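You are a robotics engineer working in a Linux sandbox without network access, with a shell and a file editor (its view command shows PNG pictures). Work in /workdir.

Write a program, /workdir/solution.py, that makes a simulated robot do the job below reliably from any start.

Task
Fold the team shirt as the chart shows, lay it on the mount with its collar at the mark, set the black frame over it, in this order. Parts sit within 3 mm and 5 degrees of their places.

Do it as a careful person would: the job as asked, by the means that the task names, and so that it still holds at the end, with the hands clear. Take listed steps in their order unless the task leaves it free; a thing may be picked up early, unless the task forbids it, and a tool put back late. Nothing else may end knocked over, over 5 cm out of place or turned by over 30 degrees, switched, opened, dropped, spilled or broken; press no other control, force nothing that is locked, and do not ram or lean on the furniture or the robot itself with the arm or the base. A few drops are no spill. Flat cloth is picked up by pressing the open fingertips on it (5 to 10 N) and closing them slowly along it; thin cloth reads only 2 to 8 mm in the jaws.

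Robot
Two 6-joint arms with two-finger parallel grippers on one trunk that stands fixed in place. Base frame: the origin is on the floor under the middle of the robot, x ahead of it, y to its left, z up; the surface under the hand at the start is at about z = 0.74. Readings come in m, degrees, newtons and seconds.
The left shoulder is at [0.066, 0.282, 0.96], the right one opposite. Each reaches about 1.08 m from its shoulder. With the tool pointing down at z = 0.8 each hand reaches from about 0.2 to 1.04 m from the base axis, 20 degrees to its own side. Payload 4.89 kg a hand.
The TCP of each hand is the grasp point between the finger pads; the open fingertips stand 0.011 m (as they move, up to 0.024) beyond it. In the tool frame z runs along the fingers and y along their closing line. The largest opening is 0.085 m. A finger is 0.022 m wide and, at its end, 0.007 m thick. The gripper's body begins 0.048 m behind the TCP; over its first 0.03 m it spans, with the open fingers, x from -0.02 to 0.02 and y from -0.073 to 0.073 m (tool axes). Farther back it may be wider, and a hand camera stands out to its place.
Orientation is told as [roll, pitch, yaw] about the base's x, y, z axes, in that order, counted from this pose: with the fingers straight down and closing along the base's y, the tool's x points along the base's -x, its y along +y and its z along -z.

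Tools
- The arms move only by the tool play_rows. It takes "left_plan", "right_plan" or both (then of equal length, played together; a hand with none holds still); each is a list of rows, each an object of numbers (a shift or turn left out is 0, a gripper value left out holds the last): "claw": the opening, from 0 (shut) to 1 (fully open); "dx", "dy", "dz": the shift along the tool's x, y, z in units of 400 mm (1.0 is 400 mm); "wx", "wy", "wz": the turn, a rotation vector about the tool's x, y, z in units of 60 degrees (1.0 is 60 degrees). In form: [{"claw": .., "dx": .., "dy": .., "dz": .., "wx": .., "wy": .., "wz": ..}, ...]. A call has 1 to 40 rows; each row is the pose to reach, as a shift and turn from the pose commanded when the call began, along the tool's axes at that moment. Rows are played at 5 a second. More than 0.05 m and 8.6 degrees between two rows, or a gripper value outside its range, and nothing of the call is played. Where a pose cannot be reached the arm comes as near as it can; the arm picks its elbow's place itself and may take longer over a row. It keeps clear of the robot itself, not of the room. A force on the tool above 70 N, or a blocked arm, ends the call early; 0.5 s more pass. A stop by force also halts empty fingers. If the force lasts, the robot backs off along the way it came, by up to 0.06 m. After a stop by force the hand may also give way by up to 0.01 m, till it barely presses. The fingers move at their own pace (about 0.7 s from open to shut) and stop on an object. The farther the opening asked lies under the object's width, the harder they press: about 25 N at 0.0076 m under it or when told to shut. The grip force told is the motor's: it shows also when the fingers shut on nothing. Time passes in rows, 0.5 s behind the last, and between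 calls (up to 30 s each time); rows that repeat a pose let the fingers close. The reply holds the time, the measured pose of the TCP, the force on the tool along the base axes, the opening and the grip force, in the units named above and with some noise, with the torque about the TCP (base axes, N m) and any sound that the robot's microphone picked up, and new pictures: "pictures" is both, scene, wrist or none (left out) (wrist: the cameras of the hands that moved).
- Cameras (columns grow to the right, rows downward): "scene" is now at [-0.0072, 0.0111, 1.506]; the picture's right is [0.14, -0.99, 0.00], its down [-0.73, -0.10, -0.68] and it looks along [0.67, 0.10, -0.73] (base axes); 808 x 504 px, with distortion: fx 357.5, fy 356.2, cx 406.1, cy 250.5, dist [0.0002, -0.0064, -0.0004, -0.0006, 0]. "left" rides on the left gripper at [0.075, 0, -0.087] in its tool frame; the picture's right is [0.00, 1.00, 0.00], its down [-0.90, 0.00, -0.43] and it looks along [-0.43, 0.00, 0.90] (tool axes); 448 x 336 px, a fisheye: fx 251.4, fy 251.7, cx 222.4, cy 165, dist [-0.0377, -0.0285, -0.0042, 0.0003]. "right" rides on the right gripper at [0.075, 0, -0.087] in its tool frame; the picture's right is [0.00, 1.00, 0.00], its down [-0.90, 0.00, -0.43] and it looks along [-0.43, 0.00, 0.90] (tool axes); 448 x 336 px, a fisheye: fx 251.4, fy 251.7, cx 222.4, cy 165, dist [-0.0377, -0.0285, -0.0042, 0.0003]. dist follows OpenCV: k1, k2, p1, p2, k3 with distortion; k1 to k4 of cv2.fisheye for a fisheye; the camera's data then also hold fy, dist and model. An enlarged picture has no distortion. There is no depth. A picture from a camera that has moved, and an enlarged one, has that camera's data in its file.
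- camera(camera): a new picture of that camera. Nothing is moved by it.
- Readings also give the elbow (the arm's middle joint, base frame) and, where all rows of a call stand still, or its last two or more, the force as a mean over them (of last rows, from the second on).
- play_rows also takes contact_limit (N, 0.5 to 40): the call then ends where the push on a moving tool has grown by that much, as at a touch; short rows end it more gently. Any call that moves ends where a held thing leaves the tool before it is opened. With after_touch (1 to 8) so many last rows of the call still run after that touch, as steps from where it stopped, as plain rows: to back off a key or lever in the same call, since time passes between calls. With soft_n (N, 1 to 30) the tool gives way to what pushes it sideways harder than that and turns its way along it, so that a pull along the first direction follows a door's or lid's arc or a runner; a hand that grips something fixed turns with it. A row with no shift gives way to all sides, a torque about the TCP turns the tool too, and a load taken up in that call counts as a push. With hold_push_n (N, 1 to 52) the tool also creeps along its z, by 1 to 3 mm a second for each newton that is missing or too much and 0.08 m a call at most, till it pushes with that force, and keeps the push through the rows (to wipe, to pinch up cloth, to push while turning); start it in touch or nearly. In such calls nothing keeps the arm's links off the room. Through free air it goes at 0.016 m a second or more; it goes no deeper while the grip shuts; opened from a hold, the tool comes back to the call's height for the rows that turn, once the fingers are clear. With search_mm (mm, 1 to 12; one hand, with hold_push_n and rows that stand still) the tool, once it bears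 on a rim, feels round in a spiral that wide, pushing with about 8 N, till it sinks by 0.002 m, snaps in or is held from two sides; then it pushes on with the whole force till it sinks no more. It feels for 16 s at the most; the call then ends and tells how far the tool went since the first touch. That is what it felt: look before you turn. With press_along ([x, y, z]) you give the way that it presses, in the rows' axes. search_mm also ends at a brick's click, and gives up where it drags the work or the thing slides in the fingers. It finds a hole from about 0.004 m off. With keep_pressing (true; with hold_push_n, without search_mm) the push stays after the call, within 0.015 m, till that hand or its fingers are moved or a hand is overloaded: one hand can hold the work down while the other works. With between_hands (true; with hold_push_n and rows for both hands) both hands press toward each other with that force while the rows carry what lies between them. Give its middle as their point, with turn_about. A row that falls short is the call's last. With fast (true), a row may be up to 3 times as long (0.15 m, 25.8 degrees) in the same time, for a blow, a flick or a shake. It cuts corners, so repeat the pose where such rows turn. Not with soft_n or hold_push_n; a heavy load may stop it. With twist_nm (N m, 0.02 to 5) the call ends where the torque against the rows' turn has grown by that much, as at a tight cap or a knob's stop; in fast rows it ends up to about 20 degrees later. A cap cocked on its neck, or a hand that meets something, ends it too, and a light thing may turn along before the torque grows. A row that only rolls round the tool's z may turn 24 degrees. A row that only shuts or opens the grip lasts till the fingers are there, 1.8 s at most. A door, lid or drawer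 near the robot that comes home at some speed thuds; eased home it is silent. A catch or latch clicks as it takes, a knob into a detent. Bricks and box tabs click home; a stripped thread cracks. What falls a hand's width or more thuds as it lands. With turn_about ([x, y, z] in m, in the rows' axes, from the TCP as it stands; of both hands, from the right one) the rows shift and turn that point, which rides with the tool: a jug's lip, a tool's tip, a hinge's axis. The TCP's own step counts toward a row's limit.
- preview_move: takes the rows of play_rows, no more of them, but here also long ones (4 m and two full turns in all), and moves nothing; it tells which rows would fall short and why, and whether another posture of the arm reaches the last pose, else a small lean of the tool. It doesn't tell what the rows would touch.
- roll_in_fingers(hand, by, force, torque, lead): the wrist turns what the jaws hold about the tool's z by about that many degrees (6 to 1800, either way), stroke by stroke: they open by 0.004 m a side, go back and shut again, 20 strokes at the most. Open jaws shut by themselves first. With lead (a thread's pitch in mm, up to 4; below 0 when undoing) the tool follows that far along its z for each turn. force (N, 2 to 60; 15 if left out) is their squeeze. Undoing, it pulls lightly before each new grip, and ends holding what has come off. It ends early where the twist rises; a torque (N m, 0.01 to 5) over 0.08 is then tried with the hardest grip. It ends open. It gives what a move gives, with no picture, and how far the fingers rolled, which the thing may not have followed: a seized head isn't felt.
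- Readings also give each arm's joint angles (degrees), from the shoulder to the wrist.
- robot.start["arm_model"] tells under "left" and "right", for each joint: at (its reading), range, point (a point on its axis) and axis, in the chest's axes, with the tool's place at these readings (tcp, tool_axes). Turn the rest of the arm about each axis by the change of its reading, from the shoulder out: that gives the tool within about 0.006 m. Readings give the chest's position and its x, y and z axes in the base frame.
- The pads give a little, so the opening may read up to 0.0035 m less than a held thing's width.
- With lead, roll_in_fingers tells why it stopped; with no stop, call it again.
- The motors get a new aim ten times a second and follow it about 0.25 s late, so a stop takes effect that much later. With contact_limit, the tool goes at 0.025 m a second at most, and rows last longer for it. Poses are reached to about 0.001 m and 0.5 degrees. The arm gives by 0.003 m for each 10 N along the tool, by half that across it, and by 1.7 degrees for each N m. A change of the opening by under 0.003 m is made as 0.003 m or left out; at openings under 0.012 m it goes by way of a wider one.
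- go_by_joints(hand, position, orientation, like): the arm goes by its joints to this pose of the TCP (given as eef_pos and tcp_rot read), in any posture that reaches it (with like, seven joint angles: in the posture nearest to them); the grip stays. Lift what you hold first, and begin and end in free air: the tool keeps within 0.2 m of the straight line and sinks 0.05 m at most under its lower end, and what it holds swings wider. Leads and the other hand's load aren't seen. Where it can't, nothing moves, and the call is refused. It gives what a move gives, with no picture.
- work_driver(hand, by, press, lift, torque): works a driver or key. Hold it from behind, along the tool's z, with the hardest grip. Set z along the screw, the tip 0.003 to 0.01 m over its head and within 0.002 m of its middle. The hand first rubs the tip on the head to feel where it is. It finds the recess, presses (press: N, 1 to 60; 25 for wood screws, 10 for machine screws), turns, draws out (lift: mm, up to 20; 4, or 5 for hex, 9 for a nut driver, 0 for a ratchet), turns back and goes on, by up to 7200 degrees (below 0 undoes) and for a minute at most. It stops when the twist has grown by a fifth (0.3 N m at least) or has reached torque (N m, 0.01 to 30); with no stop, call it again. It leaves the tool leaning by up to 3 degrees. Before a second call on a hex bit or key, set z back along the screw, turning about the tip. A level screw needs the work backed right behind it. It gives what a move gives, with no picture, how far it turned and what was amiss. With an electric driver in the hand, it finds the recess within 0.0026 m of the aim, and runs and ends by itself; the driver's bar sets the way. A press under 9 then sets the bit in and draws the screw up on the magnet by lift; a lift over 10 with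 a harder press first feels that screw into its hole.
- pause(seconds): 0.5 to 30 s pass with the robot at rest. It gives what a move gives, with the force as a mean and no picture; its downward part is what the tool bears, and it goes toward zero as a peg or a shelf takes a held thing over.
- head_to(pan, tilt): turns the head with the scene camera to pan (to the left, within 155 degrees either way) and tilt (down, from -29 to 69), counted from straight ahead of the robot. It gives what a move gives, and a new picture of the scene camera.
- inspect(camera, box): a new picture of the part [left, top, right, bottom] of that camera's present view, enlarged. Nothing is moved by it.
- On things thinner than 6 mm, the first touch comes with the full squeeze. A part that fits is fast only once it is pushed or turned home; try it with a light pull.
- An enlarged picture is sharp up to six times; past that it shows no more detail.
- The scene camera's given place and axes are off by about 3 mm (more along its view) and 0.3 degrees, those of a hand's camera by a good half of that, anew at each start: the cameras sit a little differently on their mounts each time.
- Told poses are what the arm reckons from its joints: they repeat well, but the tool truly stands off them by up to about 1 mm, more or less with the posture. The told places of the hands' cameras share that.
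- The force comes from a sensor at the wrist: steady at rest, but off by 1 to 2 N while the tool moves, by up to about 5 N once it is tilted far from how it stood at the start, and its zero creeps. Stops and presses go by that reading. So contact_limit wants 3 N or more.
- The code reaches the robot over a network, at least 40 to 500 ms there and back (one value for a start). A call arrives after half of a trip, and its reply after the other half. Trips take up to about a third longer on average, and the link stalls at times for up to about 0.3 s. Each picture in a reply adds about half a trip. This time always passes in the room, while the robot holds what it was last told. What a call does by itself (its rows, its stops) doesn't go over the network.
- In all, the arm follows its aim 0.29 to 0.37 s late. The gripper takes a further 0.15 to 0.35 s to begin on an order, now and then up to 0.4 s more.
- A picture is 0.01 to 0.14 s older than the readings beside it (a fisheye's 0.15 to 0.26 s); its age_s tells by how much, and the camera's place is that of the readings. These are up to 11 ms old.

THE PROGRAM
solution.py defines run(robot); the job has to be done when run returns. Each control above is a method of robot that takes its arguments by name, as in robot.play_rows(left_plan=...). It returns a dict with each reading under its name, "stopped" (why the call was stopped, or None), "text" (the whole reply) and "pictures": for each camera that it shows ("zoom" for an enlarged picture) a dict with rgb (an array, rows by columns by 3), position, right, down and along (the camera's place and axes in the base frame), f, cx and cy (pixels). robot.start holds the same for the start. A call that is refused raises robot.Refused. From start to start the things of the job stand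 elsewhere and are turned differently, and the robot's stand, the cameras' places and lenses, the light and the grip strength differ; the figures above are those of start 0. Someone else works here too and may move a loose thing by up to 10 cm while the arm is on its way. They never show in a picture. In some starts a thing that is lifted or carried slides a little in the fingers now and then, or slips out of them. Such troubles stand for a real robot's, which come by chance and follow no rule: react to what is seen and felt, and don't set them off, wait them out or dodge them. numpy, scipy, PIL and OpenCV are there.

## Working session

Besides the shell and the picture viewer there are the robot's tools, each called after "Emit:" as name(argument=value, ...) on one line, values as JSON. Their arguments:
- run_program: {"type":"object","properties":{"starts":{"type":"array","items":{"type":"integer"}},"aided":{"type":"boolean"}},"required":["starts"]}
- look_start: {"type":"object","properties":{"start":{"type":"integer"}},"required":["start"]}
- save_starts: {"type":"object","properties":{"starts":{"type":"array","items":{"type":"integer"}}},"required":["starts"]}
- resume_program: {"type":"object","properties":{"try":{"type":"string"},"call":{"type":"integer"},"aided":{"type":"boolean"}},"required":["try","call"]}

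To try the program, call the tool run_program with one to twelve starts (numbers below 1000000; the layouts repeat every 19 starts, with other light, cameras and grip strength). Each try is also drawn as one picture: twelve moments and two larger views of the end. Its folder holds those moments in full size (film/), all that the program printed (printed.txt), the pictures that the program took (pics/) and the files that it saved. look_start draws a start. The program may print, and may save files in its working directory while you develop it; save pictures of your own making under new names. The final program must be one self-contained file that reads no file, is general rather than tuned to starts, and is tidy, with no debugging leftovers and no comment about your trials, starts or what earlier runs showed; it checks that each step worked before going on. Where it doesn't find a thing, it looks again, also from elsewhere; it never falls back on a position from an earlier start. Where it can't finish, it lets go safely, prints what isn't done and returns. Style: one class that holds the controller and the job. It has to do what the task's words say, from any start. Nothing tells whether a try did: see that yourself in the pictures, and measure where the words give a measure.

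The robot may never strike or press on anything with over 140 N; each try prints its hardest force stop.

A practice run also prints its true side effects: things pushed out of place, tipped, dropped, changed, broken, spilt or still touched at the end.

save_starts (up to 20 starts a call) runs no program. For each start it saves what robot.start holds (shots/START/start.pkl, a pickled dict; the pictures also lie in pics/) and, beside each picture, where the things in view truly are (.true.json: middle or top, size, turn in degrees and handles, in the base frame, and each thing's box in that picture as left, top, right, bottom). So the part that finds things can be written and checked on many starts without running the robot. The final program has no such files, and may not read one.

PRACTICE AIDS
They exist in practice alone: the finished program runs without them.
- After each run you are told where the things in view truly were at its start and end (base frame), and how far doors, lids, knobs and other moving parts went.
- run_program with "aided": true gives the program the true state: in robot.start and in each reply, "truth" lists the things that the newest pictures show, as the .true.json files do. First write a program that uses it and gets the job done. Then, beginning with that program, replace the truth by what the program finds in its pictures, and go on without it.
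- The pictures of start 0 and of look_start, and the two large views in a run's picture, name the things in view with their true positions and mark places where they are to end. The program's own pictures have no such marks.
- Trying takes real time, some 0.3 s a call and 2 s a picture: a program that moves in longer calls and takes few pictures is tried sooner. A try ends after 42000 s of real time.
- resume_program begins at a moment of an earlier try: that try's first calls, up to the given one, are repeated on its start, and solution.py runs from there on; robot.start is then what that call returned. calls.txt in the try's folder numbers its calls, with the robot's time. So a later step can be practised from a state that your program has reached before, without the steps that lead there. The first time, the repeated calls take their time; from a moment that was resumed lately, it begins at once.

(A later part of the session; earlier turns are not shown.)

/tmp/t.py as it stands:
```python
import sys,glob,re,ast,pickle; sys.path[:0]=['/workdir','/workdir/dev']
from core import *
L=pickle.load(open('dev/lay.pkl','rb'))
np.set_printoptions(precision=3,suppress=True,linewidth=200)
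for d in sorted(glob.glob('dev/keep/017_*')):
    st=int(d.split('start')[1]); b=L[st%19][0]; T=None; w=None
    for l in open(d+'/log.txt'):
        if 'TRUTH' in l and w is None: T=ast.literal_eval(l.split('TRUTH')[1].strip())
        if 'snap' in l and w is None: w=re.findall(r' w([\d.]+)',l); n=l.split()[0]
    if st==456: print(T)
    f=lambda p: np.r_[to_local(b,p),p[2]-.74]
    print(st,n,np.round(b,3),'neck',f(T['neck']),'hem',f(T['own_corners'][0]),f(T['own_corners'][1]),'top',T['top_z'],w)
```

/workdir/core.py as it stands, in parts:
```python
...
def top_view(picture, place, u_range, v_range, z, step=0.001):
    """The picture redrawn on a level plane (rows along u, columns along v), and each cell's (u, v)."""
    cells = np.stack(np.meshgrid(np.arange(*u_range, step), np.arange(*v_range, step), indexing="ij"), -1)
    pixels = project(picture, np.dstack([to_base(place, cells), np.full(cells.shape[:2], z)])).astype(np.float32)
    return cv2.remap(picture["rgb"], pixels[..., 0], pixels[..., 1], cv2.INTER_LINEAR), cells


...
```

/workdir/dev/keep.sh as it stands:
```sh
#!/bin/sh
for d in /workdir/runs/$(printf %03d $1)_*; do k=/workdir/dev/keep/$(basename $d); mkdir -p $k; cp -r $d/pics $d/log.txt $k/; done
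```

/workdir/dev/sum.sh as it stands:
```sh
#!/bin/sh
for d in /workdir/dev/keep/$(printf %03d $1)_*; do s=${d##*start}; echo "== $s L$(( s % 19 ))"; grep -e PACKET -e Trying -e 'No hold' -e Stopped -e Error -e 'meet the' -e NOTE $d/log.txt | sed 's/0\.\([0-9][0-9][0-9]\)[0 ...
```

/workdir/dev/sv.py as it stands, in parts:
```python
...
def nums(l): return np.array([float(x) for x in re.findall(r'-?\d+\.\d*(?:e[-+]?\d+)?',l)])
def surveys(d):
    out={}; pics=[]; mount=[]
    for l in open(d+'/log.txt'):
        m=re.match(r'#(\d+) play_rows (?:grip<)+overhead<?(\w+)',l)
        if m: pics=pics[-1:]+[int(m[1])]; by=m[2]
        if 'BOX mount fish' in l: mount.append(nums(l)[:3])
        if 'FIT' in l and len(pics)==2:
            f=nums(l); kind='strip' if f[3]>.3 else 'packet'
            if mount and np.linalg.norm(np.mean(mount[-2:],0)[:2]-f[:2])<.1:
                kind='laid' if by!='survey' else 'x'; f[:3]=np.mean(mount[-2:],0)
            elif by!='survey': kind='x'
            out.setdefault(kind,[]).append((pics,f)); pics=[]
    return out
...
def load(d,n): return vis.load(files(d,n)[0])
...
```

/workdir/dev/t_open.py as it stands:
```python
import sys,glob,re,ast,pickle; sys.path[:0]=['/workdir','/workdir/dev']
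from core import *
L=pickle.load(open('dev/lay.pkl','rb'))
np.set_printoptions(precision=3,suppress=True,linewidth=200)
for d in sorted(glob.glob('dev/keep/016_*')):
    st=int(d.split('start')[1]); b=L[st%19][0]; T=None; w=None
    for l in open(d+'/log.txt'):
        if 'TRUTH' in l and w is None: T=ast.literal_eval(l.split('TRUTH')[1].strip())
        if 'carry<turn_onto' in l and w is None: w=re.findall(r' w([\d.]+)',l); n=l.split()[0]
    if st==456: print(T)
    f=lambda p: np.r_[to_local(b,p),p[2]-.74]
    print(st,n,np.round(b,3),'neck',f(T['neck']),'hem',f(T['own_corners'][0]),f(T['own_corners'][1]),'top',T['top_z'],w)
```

```bash
cd /workdir; dev/keep.sh 19; cp core.py dev/core_019.py; dev/sum.sh 19 | awk '/^==/{n=0} /PACKET/{n++; if(n>1) next} /does not lie/{next} {print}' | uniq; python3 dev/sv.py 19 6 packet,laid:0
```

```text
== 684 L0
PACKET [ .011 -.002] 0.1 [.214 .171] LAID [-.002 -.001] [.094 .001] 0.793 hem [ .111 .013 .108 -.018]
== 695 L11
Trying again: the bench's edge is not under the hand's camera.
Stopped because the bench's edge is not under the hand's camera. Not done: draw the shirt over the bench's edge; bring the mount within reach; turn th
== 697 L13
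PACKET [ .011 -.003] 1.8 [.212 .173] LAID [-.000 -.004] [ .096 -.000] 0.792 hem [ .111 .024 .102 -.050]
== 699 L15
PACKET [ .026 -.006] 4.1 [0.21 .181] LAID [ .011 -.006] [ .106 -.005] 0.798 hem [ .113 .030 .108 -.027]
== 704 L1
PACKET [.015 .000] 0.6 [.223 .182] LAID [-.001 -0.003 ] [ 0.094 -0.007] 0.792 hem [ .117 .033 .127 -0.04 ]
== 707 L4
Trying again: the hands have no hold.
PACKET [ .004 -.003] 4.0 [0.25 .181] LAID [-0.015 -.005] [ 0.075 -.001] 0.794 hem [ .086 .023 .113 -.035]
== 715 L12
PACKET [ .020 -0.002 ] 4.9 [.202 .182] LAID [ .007 -.003] [.108 .003] 0.797 hem [ .104 .037 .117 -.017]
== 721 L18
PACKET [0.017 .002] -0.5 [.220 0.175 ] LAID [.001 .000] [ .093 -.000] 0.789 hem [ .121 .024 .125 -.022]
== 725 L3
PACKET [ .037 -.001] 2.7 [.213 .174] LAID [ 0.023 -.003] [.119 .004] 0.791 hem [ .135 .025 .139 -.023]
== 727 L5
PACKET [ .045 -.000] 1.1 [.221 .179] LAID [ .026 -.001] [.114 .004] 0.799 hem [ .148 .028 .144 -.024]
== 730 L8
PACKET [.027 .003] -0.5 [.197 .185] LAID [.014 .002] [.113 0.012 ] 0.797 hem [ .118 .004 .097 -.035]
== 736 L14
PACKET [ .034 -0.004 ] -4.4 [.245 .186] LAID [ .016 -.000] [.105 .005] 0.795 hem [ .131 .018 0.133 -.021]
```

View /tmp/m.png

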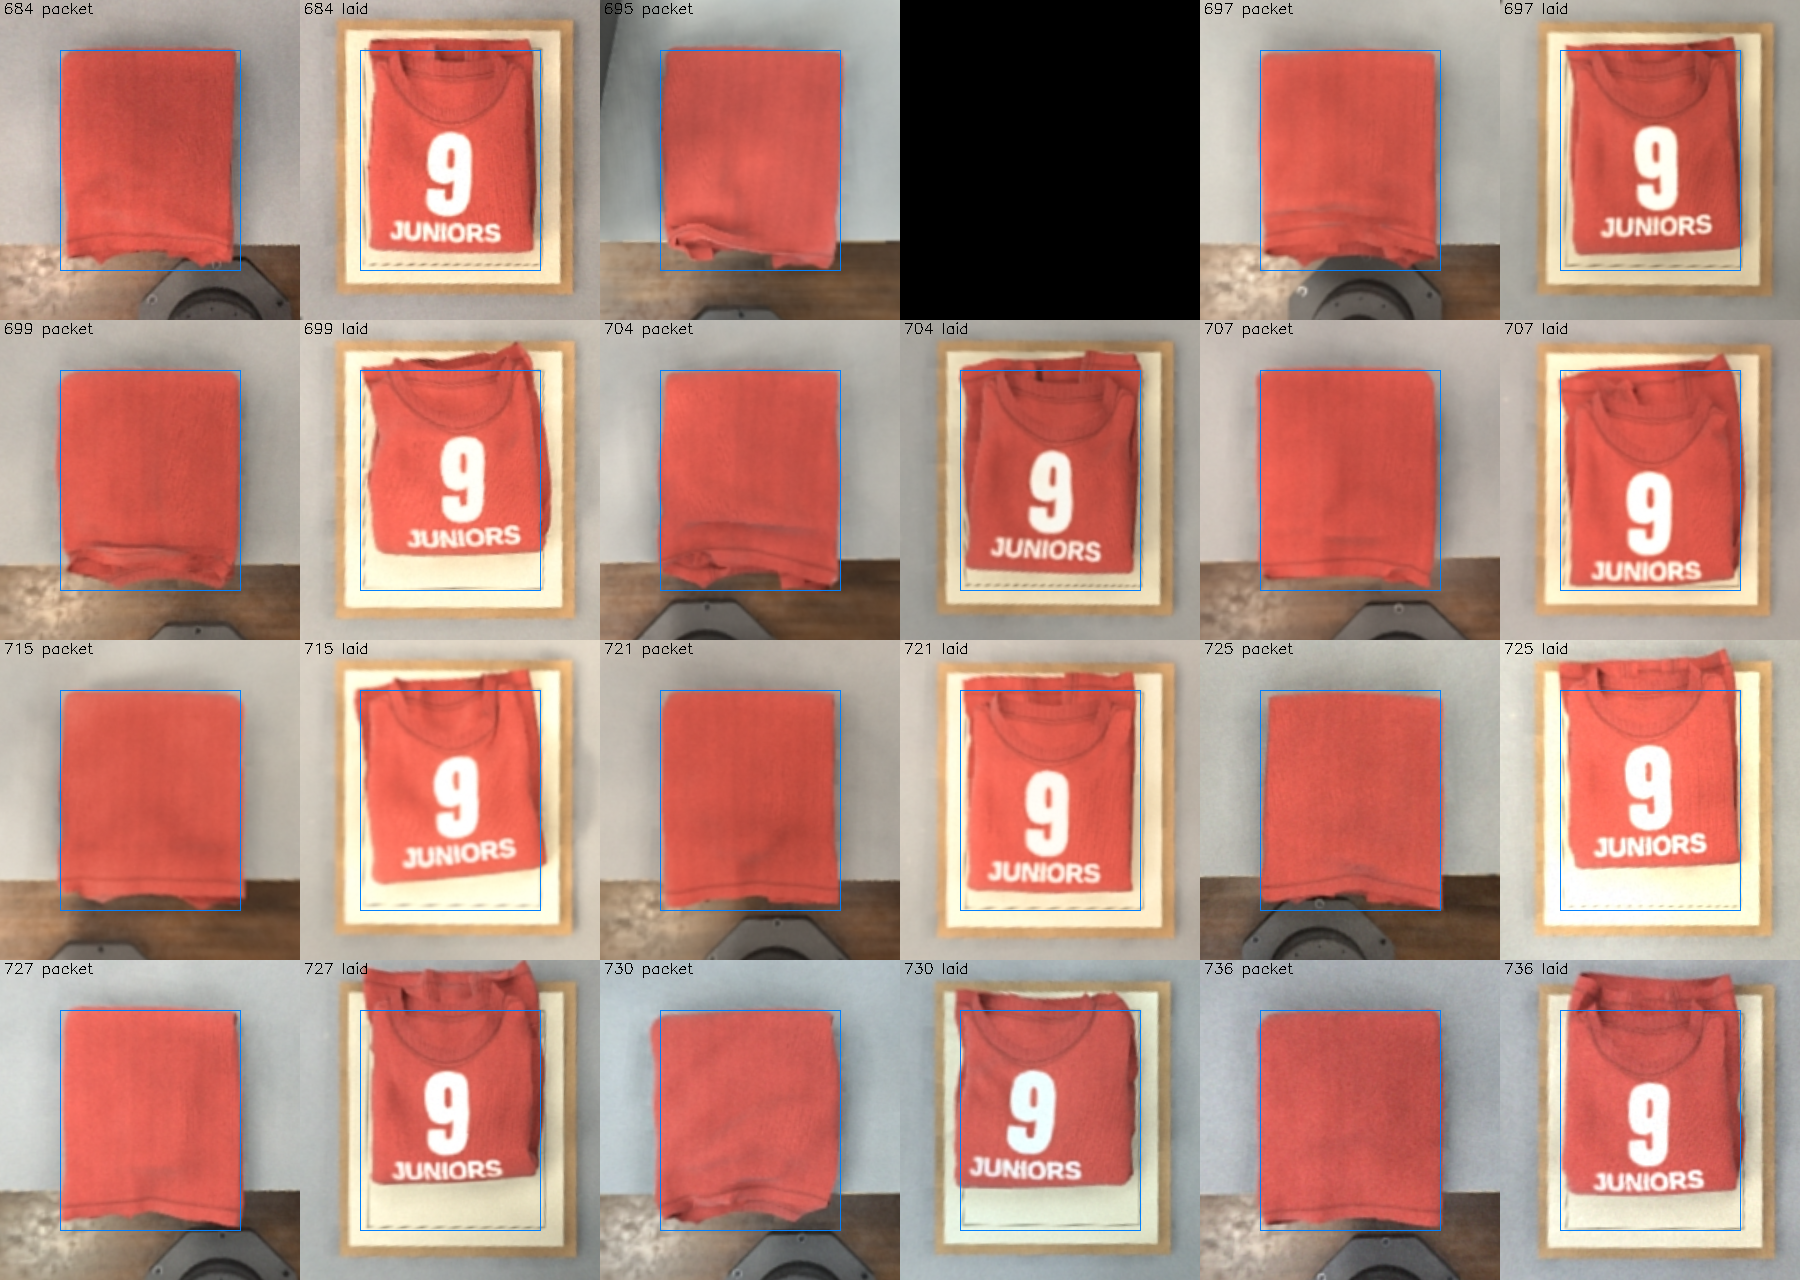

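```bash
cd /workdir && python3 dev/mont.py 5 380 $(for s in 684 721 727 730; do k=$(grep 'inspect' dev/keep/019_start$s/log.txt | grep -n snap | head -1 | cut -d: -f1); echo 19:$s:left:-1;  for i in 0 1 2 3; do echo 19:$s:zoom:$((k-1+i)); done; done); grep -e turn_onto -e 'carry<carry' dev/keep/019_start721/log.txt | grep play_rows | grep -v overhead | tail -13 | cut -d'|' -f2- | cut -c1-200
```

```text
 l [0.3997,0.5599,1.0609] r[-0.1,0.1,-89.9] F[0.5,0.0,0.2] w0.0799 g0.0 | r [0.4001,-0.5608,1.0578] r[-0.2,-0.3,89.9] F[0.6,-0.3,0.3] w0.0853 g0.0
 l [0.4893,0.0146,0.7573] r[41.8,-0.1,-88.3] F[0.5,0.8,-0.4] w0.0698 g0.1 | r [0.4906,-0.1243,0.7554] r[-42.0,0.1,91.8] F[0.7,-0.4,-0.1] w0.0706 g0.0
 l [0.5149,0.0145,0.7578] r[42.3,-0.1,-88.3] F[0.5,0.4,-0.7] w0.0698 g0.0 | r [0.5194,-0.1228,0.7575] r[-42.0,0.1,91.8] F[-0.1,-0.5,-0.6] w0.0706 g0.0
 l [0.5037,0.0141,0.7567] r[41.8,0.4,-88.3] F[0.7,0.8,-0.9] w0.0479 g0.1 | r [0.5081,-0.1232,0.7574] r[-42.0,0.1,91.8] F[1.0,-0.5,-0.6] w0.0482 g0.0
 l [0.4975,0.0152,0.7617] r[42.1,-0.2,-88.4] F[0.8,0.9,-0.8] w0.0317 g0.5 | r [0.5017,-0.1232,0.7611] r[-42.1,0.1,91.8] F[1.0,-0.5,-0.3] w0.031 g0.7
 l [0.4925,0.0142,0.7635] r[42.2,-0.2,-88.4] F[0.8,0.5,-1.1] w0.0191 g0.2 | r [0.4966,-0.1242,0.7641] r[-41.6,-0.3,91.4] F[1.1,-0.2,-0.5] w0.0176 g0.6
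 l [0.4933,0.0142,0.7662] r[42.1,-0.3,-88.3] F[2.1,0.5,3.1] w0.0058 g26.8 | r [0.4966,-0.1241,0.7645] r[-41.7,-0.3,91.4] F[1.2,-0.4,0.6] w0.0079 g5.4
 l [0.4984,0.0139,0.8057] r[42.1,0.2,-88.4] F[0.1,0.8,-1.5] w0.0058 g25.5 | r [0.5023,-0.1233,0.8075] r[-42.2,0.3,91.9] F[0.9,0.1,-1.1] w0.005 g36.5
 l [0.5646,0.0175,0.9116] r[24.6,0.0,-88.1] F[0.6,0.3,-0.9] w0.0058 g25.1 | r [0.5696,-0.1217,0.912] r[-25.1,-0.2,91.5] F[0.3,-0.7,-0.7] w0.005 g37.2
 l [0.5957,-0.2113,1.0294] r[0.4,0.2,-88.2] F[0.3,0.4,-0.7] w0.005 g25.2 | r [0.6018,-0.3485,1.0298] r[-0.1,0.0,91.9] F[0.5,-0.3,0.2] w0.0047 g36.8
 l [0.794,-0.1981,0.7943] r[6.0,-12.1,-89.1] F[-0.9,-0.2,2.9] w0.0058 g25.3 | r [0.8009,-0.3406,0.7947] r[0.3,-0.1,92.5] F[-1.7,-0.8,5.2] w0.005 g36.6
 l [0.794,-0.1983,0.7932] r[5.9,-12.2,-89.0] F[0.5,0.0,-0.4] w0.05 g0.2 | r [0.8007,-0.3406,0.7945] r[0.3,-0.2,92.4] F[0.5,-0.9,0.4] w0.05 g0.1
 l [0.8093,-0.1812,0.8327] r[5.9,-12.1,-89.0] F[0.2,-0.2,-0.7] w0.05 g0.0 | r [0.8356,-0.3395,0.8335] r[0.3,-0.2,92.4] F[0.2,-0.7,-0.3] w0.05 g0.1
```

View /tmp/m.png

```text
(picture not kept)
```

```bash
cd /workdir; python3 - <<'E'
import sys,glob,re; sys.path[:0]=['/workdir','/workdir/dev']
from core import *
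import sv,vis
rows=[]
for st in (684,697,721,715,725,727):
    d=f'dev/keep/019_start{st}'; ims=[]
    both=[f for f in sorted(glob.glob(d+'/pics/*_left.png'))][-2:]
    for f in both: ims.append(cv2.resize(cv2.imread(f)[150:300,120:320],(400,300),interpolation=cv2.INTER_CUBIC))
    k=[i for i,l in enumerate(l for l in open(d+'/log.txt') if 'inspect' in l) if 'snap' in l][-2]
    z=cv2.imread(sorted(glob.glob(d+'/pics/*_zoom.png'))[k]); h,w=z.shape[:2]
    ims.append(cv2.resize(z[:int(h*.55),int(w*.2):int(w*.7)],(440,300),interpolation=cv2.INTER_CUBIC))
    r=[f for f in sorted(glob.glob(d+'/pics/*_right.png')) if f.split('/')[-1]>both[1].split('/')[-1][:3]+'_s'][0]
    m=[sv.nums(l)[:3] for l in open(d+'/log.txt') if 'BOX mount fish' in l][-1]
    ims.append(top_view(vis.load(r),m,(.01,.16),(-.11,.11),.768,.0005)[0][:300,:440][::-1,::-1,::-1])
    row=np.hstack(ims).copy(); cv2.putText(row,str(st),(3,15),0,.6,(0,255,255),2); rows.append(row)
cv2.imwrite('/tmp/m.png',cv2.resize(np.vstack(rows),None,fx=.9,fy=.9,interpolation=cv2.INTER_AREA))
E
sed 's/016_/019_/; s/carry<turn_onto/snap/' dev/t_open.py > /tmp/t.py; python3 /tmp/t.py | cut -c1-4,26-
```

```text
684 2.811] neck [-0.011  0.01   0.002] hem [-0.011  0.022  0.004] [-0.015 -0.012  0.004] top 0.773 []
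695 5.643] neck [-0.006  0.255  0.001] hem [-0.008  0.284  0.003] [-0.026  0.225 -0.009] top 0.777 None
697 2.159] neck [-0.018  0.007  0.   ] hem [-0.013  0.035  0.005] [-0.012 -0.043  0.008] top 0.776 []
699 81] neck [-0.021 -0.115 -0.006] hem [-0.007 -0.07   0.013] [-0.009 -0.134  0.003] top 0.774 []
704 5.179] neck [-0.013  0.028 -0.002] hem [-0.014  0.07   0.014] [-0.027 -0.001  0.001] top 0.778 []
707 91] neck [-0.008 -0.066  0.002] hem [-0.011 -0.038  0.002] [-0.028 -0.102 -0.007] top 0.773 []
715 2.716] neck [-0.017  0.044 -0.013] hem [-0.003  0.083  0.016] [-0.015  0.025  0.005] top 0.778 []
721 2.131] neck [-0.012  0.033 -0.001] hem [-0.019  0.056 -0.004] [-0.024  0.011 -0.006] top 0.772 []
725 3.395] neck [-0.026  0.003 -0.008] hem [-0.025  0.03  -0.005] [-0.03  -0.026 -0.003] top 0.774 []
727 91] neck [-0.017 -0.026 -0.007] hem [-0.025  0.002 -0.009] [-0.031 -0.062  0.003] top 0.776 []
730 85] neck [-0.026 -0.065 -0.009] hem [-0.013 -0.071  0.003] [ 0.001 -0.112  0.008] top 0.78 []
736 86] neck [-0.022 -0.051 -0.007] hem [-0.033 -0.022  0.003] [-0.033 -0.083 -0.008] top 0.772 []
```

View /tmp/m.png

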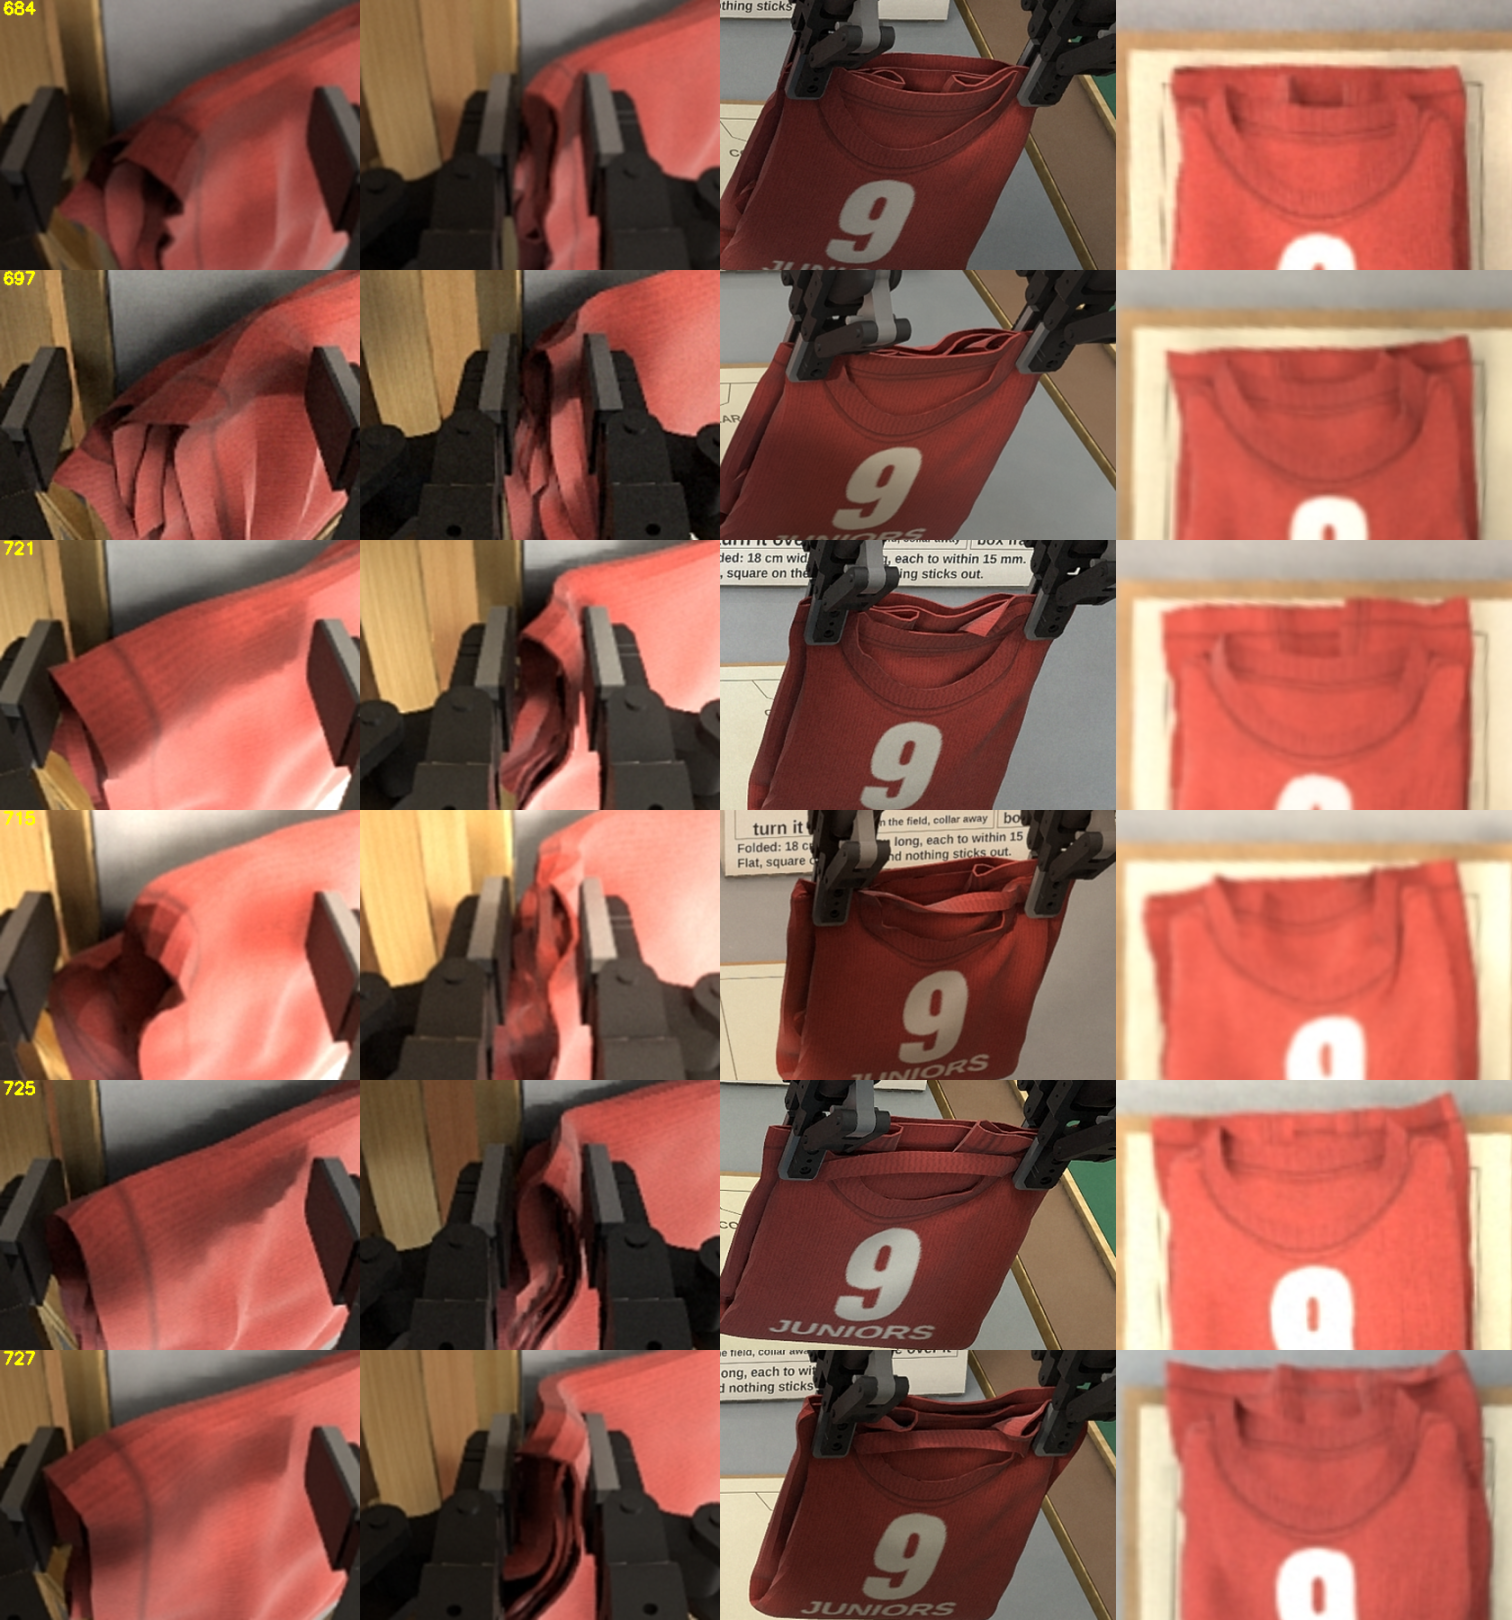

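```bash
cd /workdir && wc -l core.py
```

```text
1057 core.py
```

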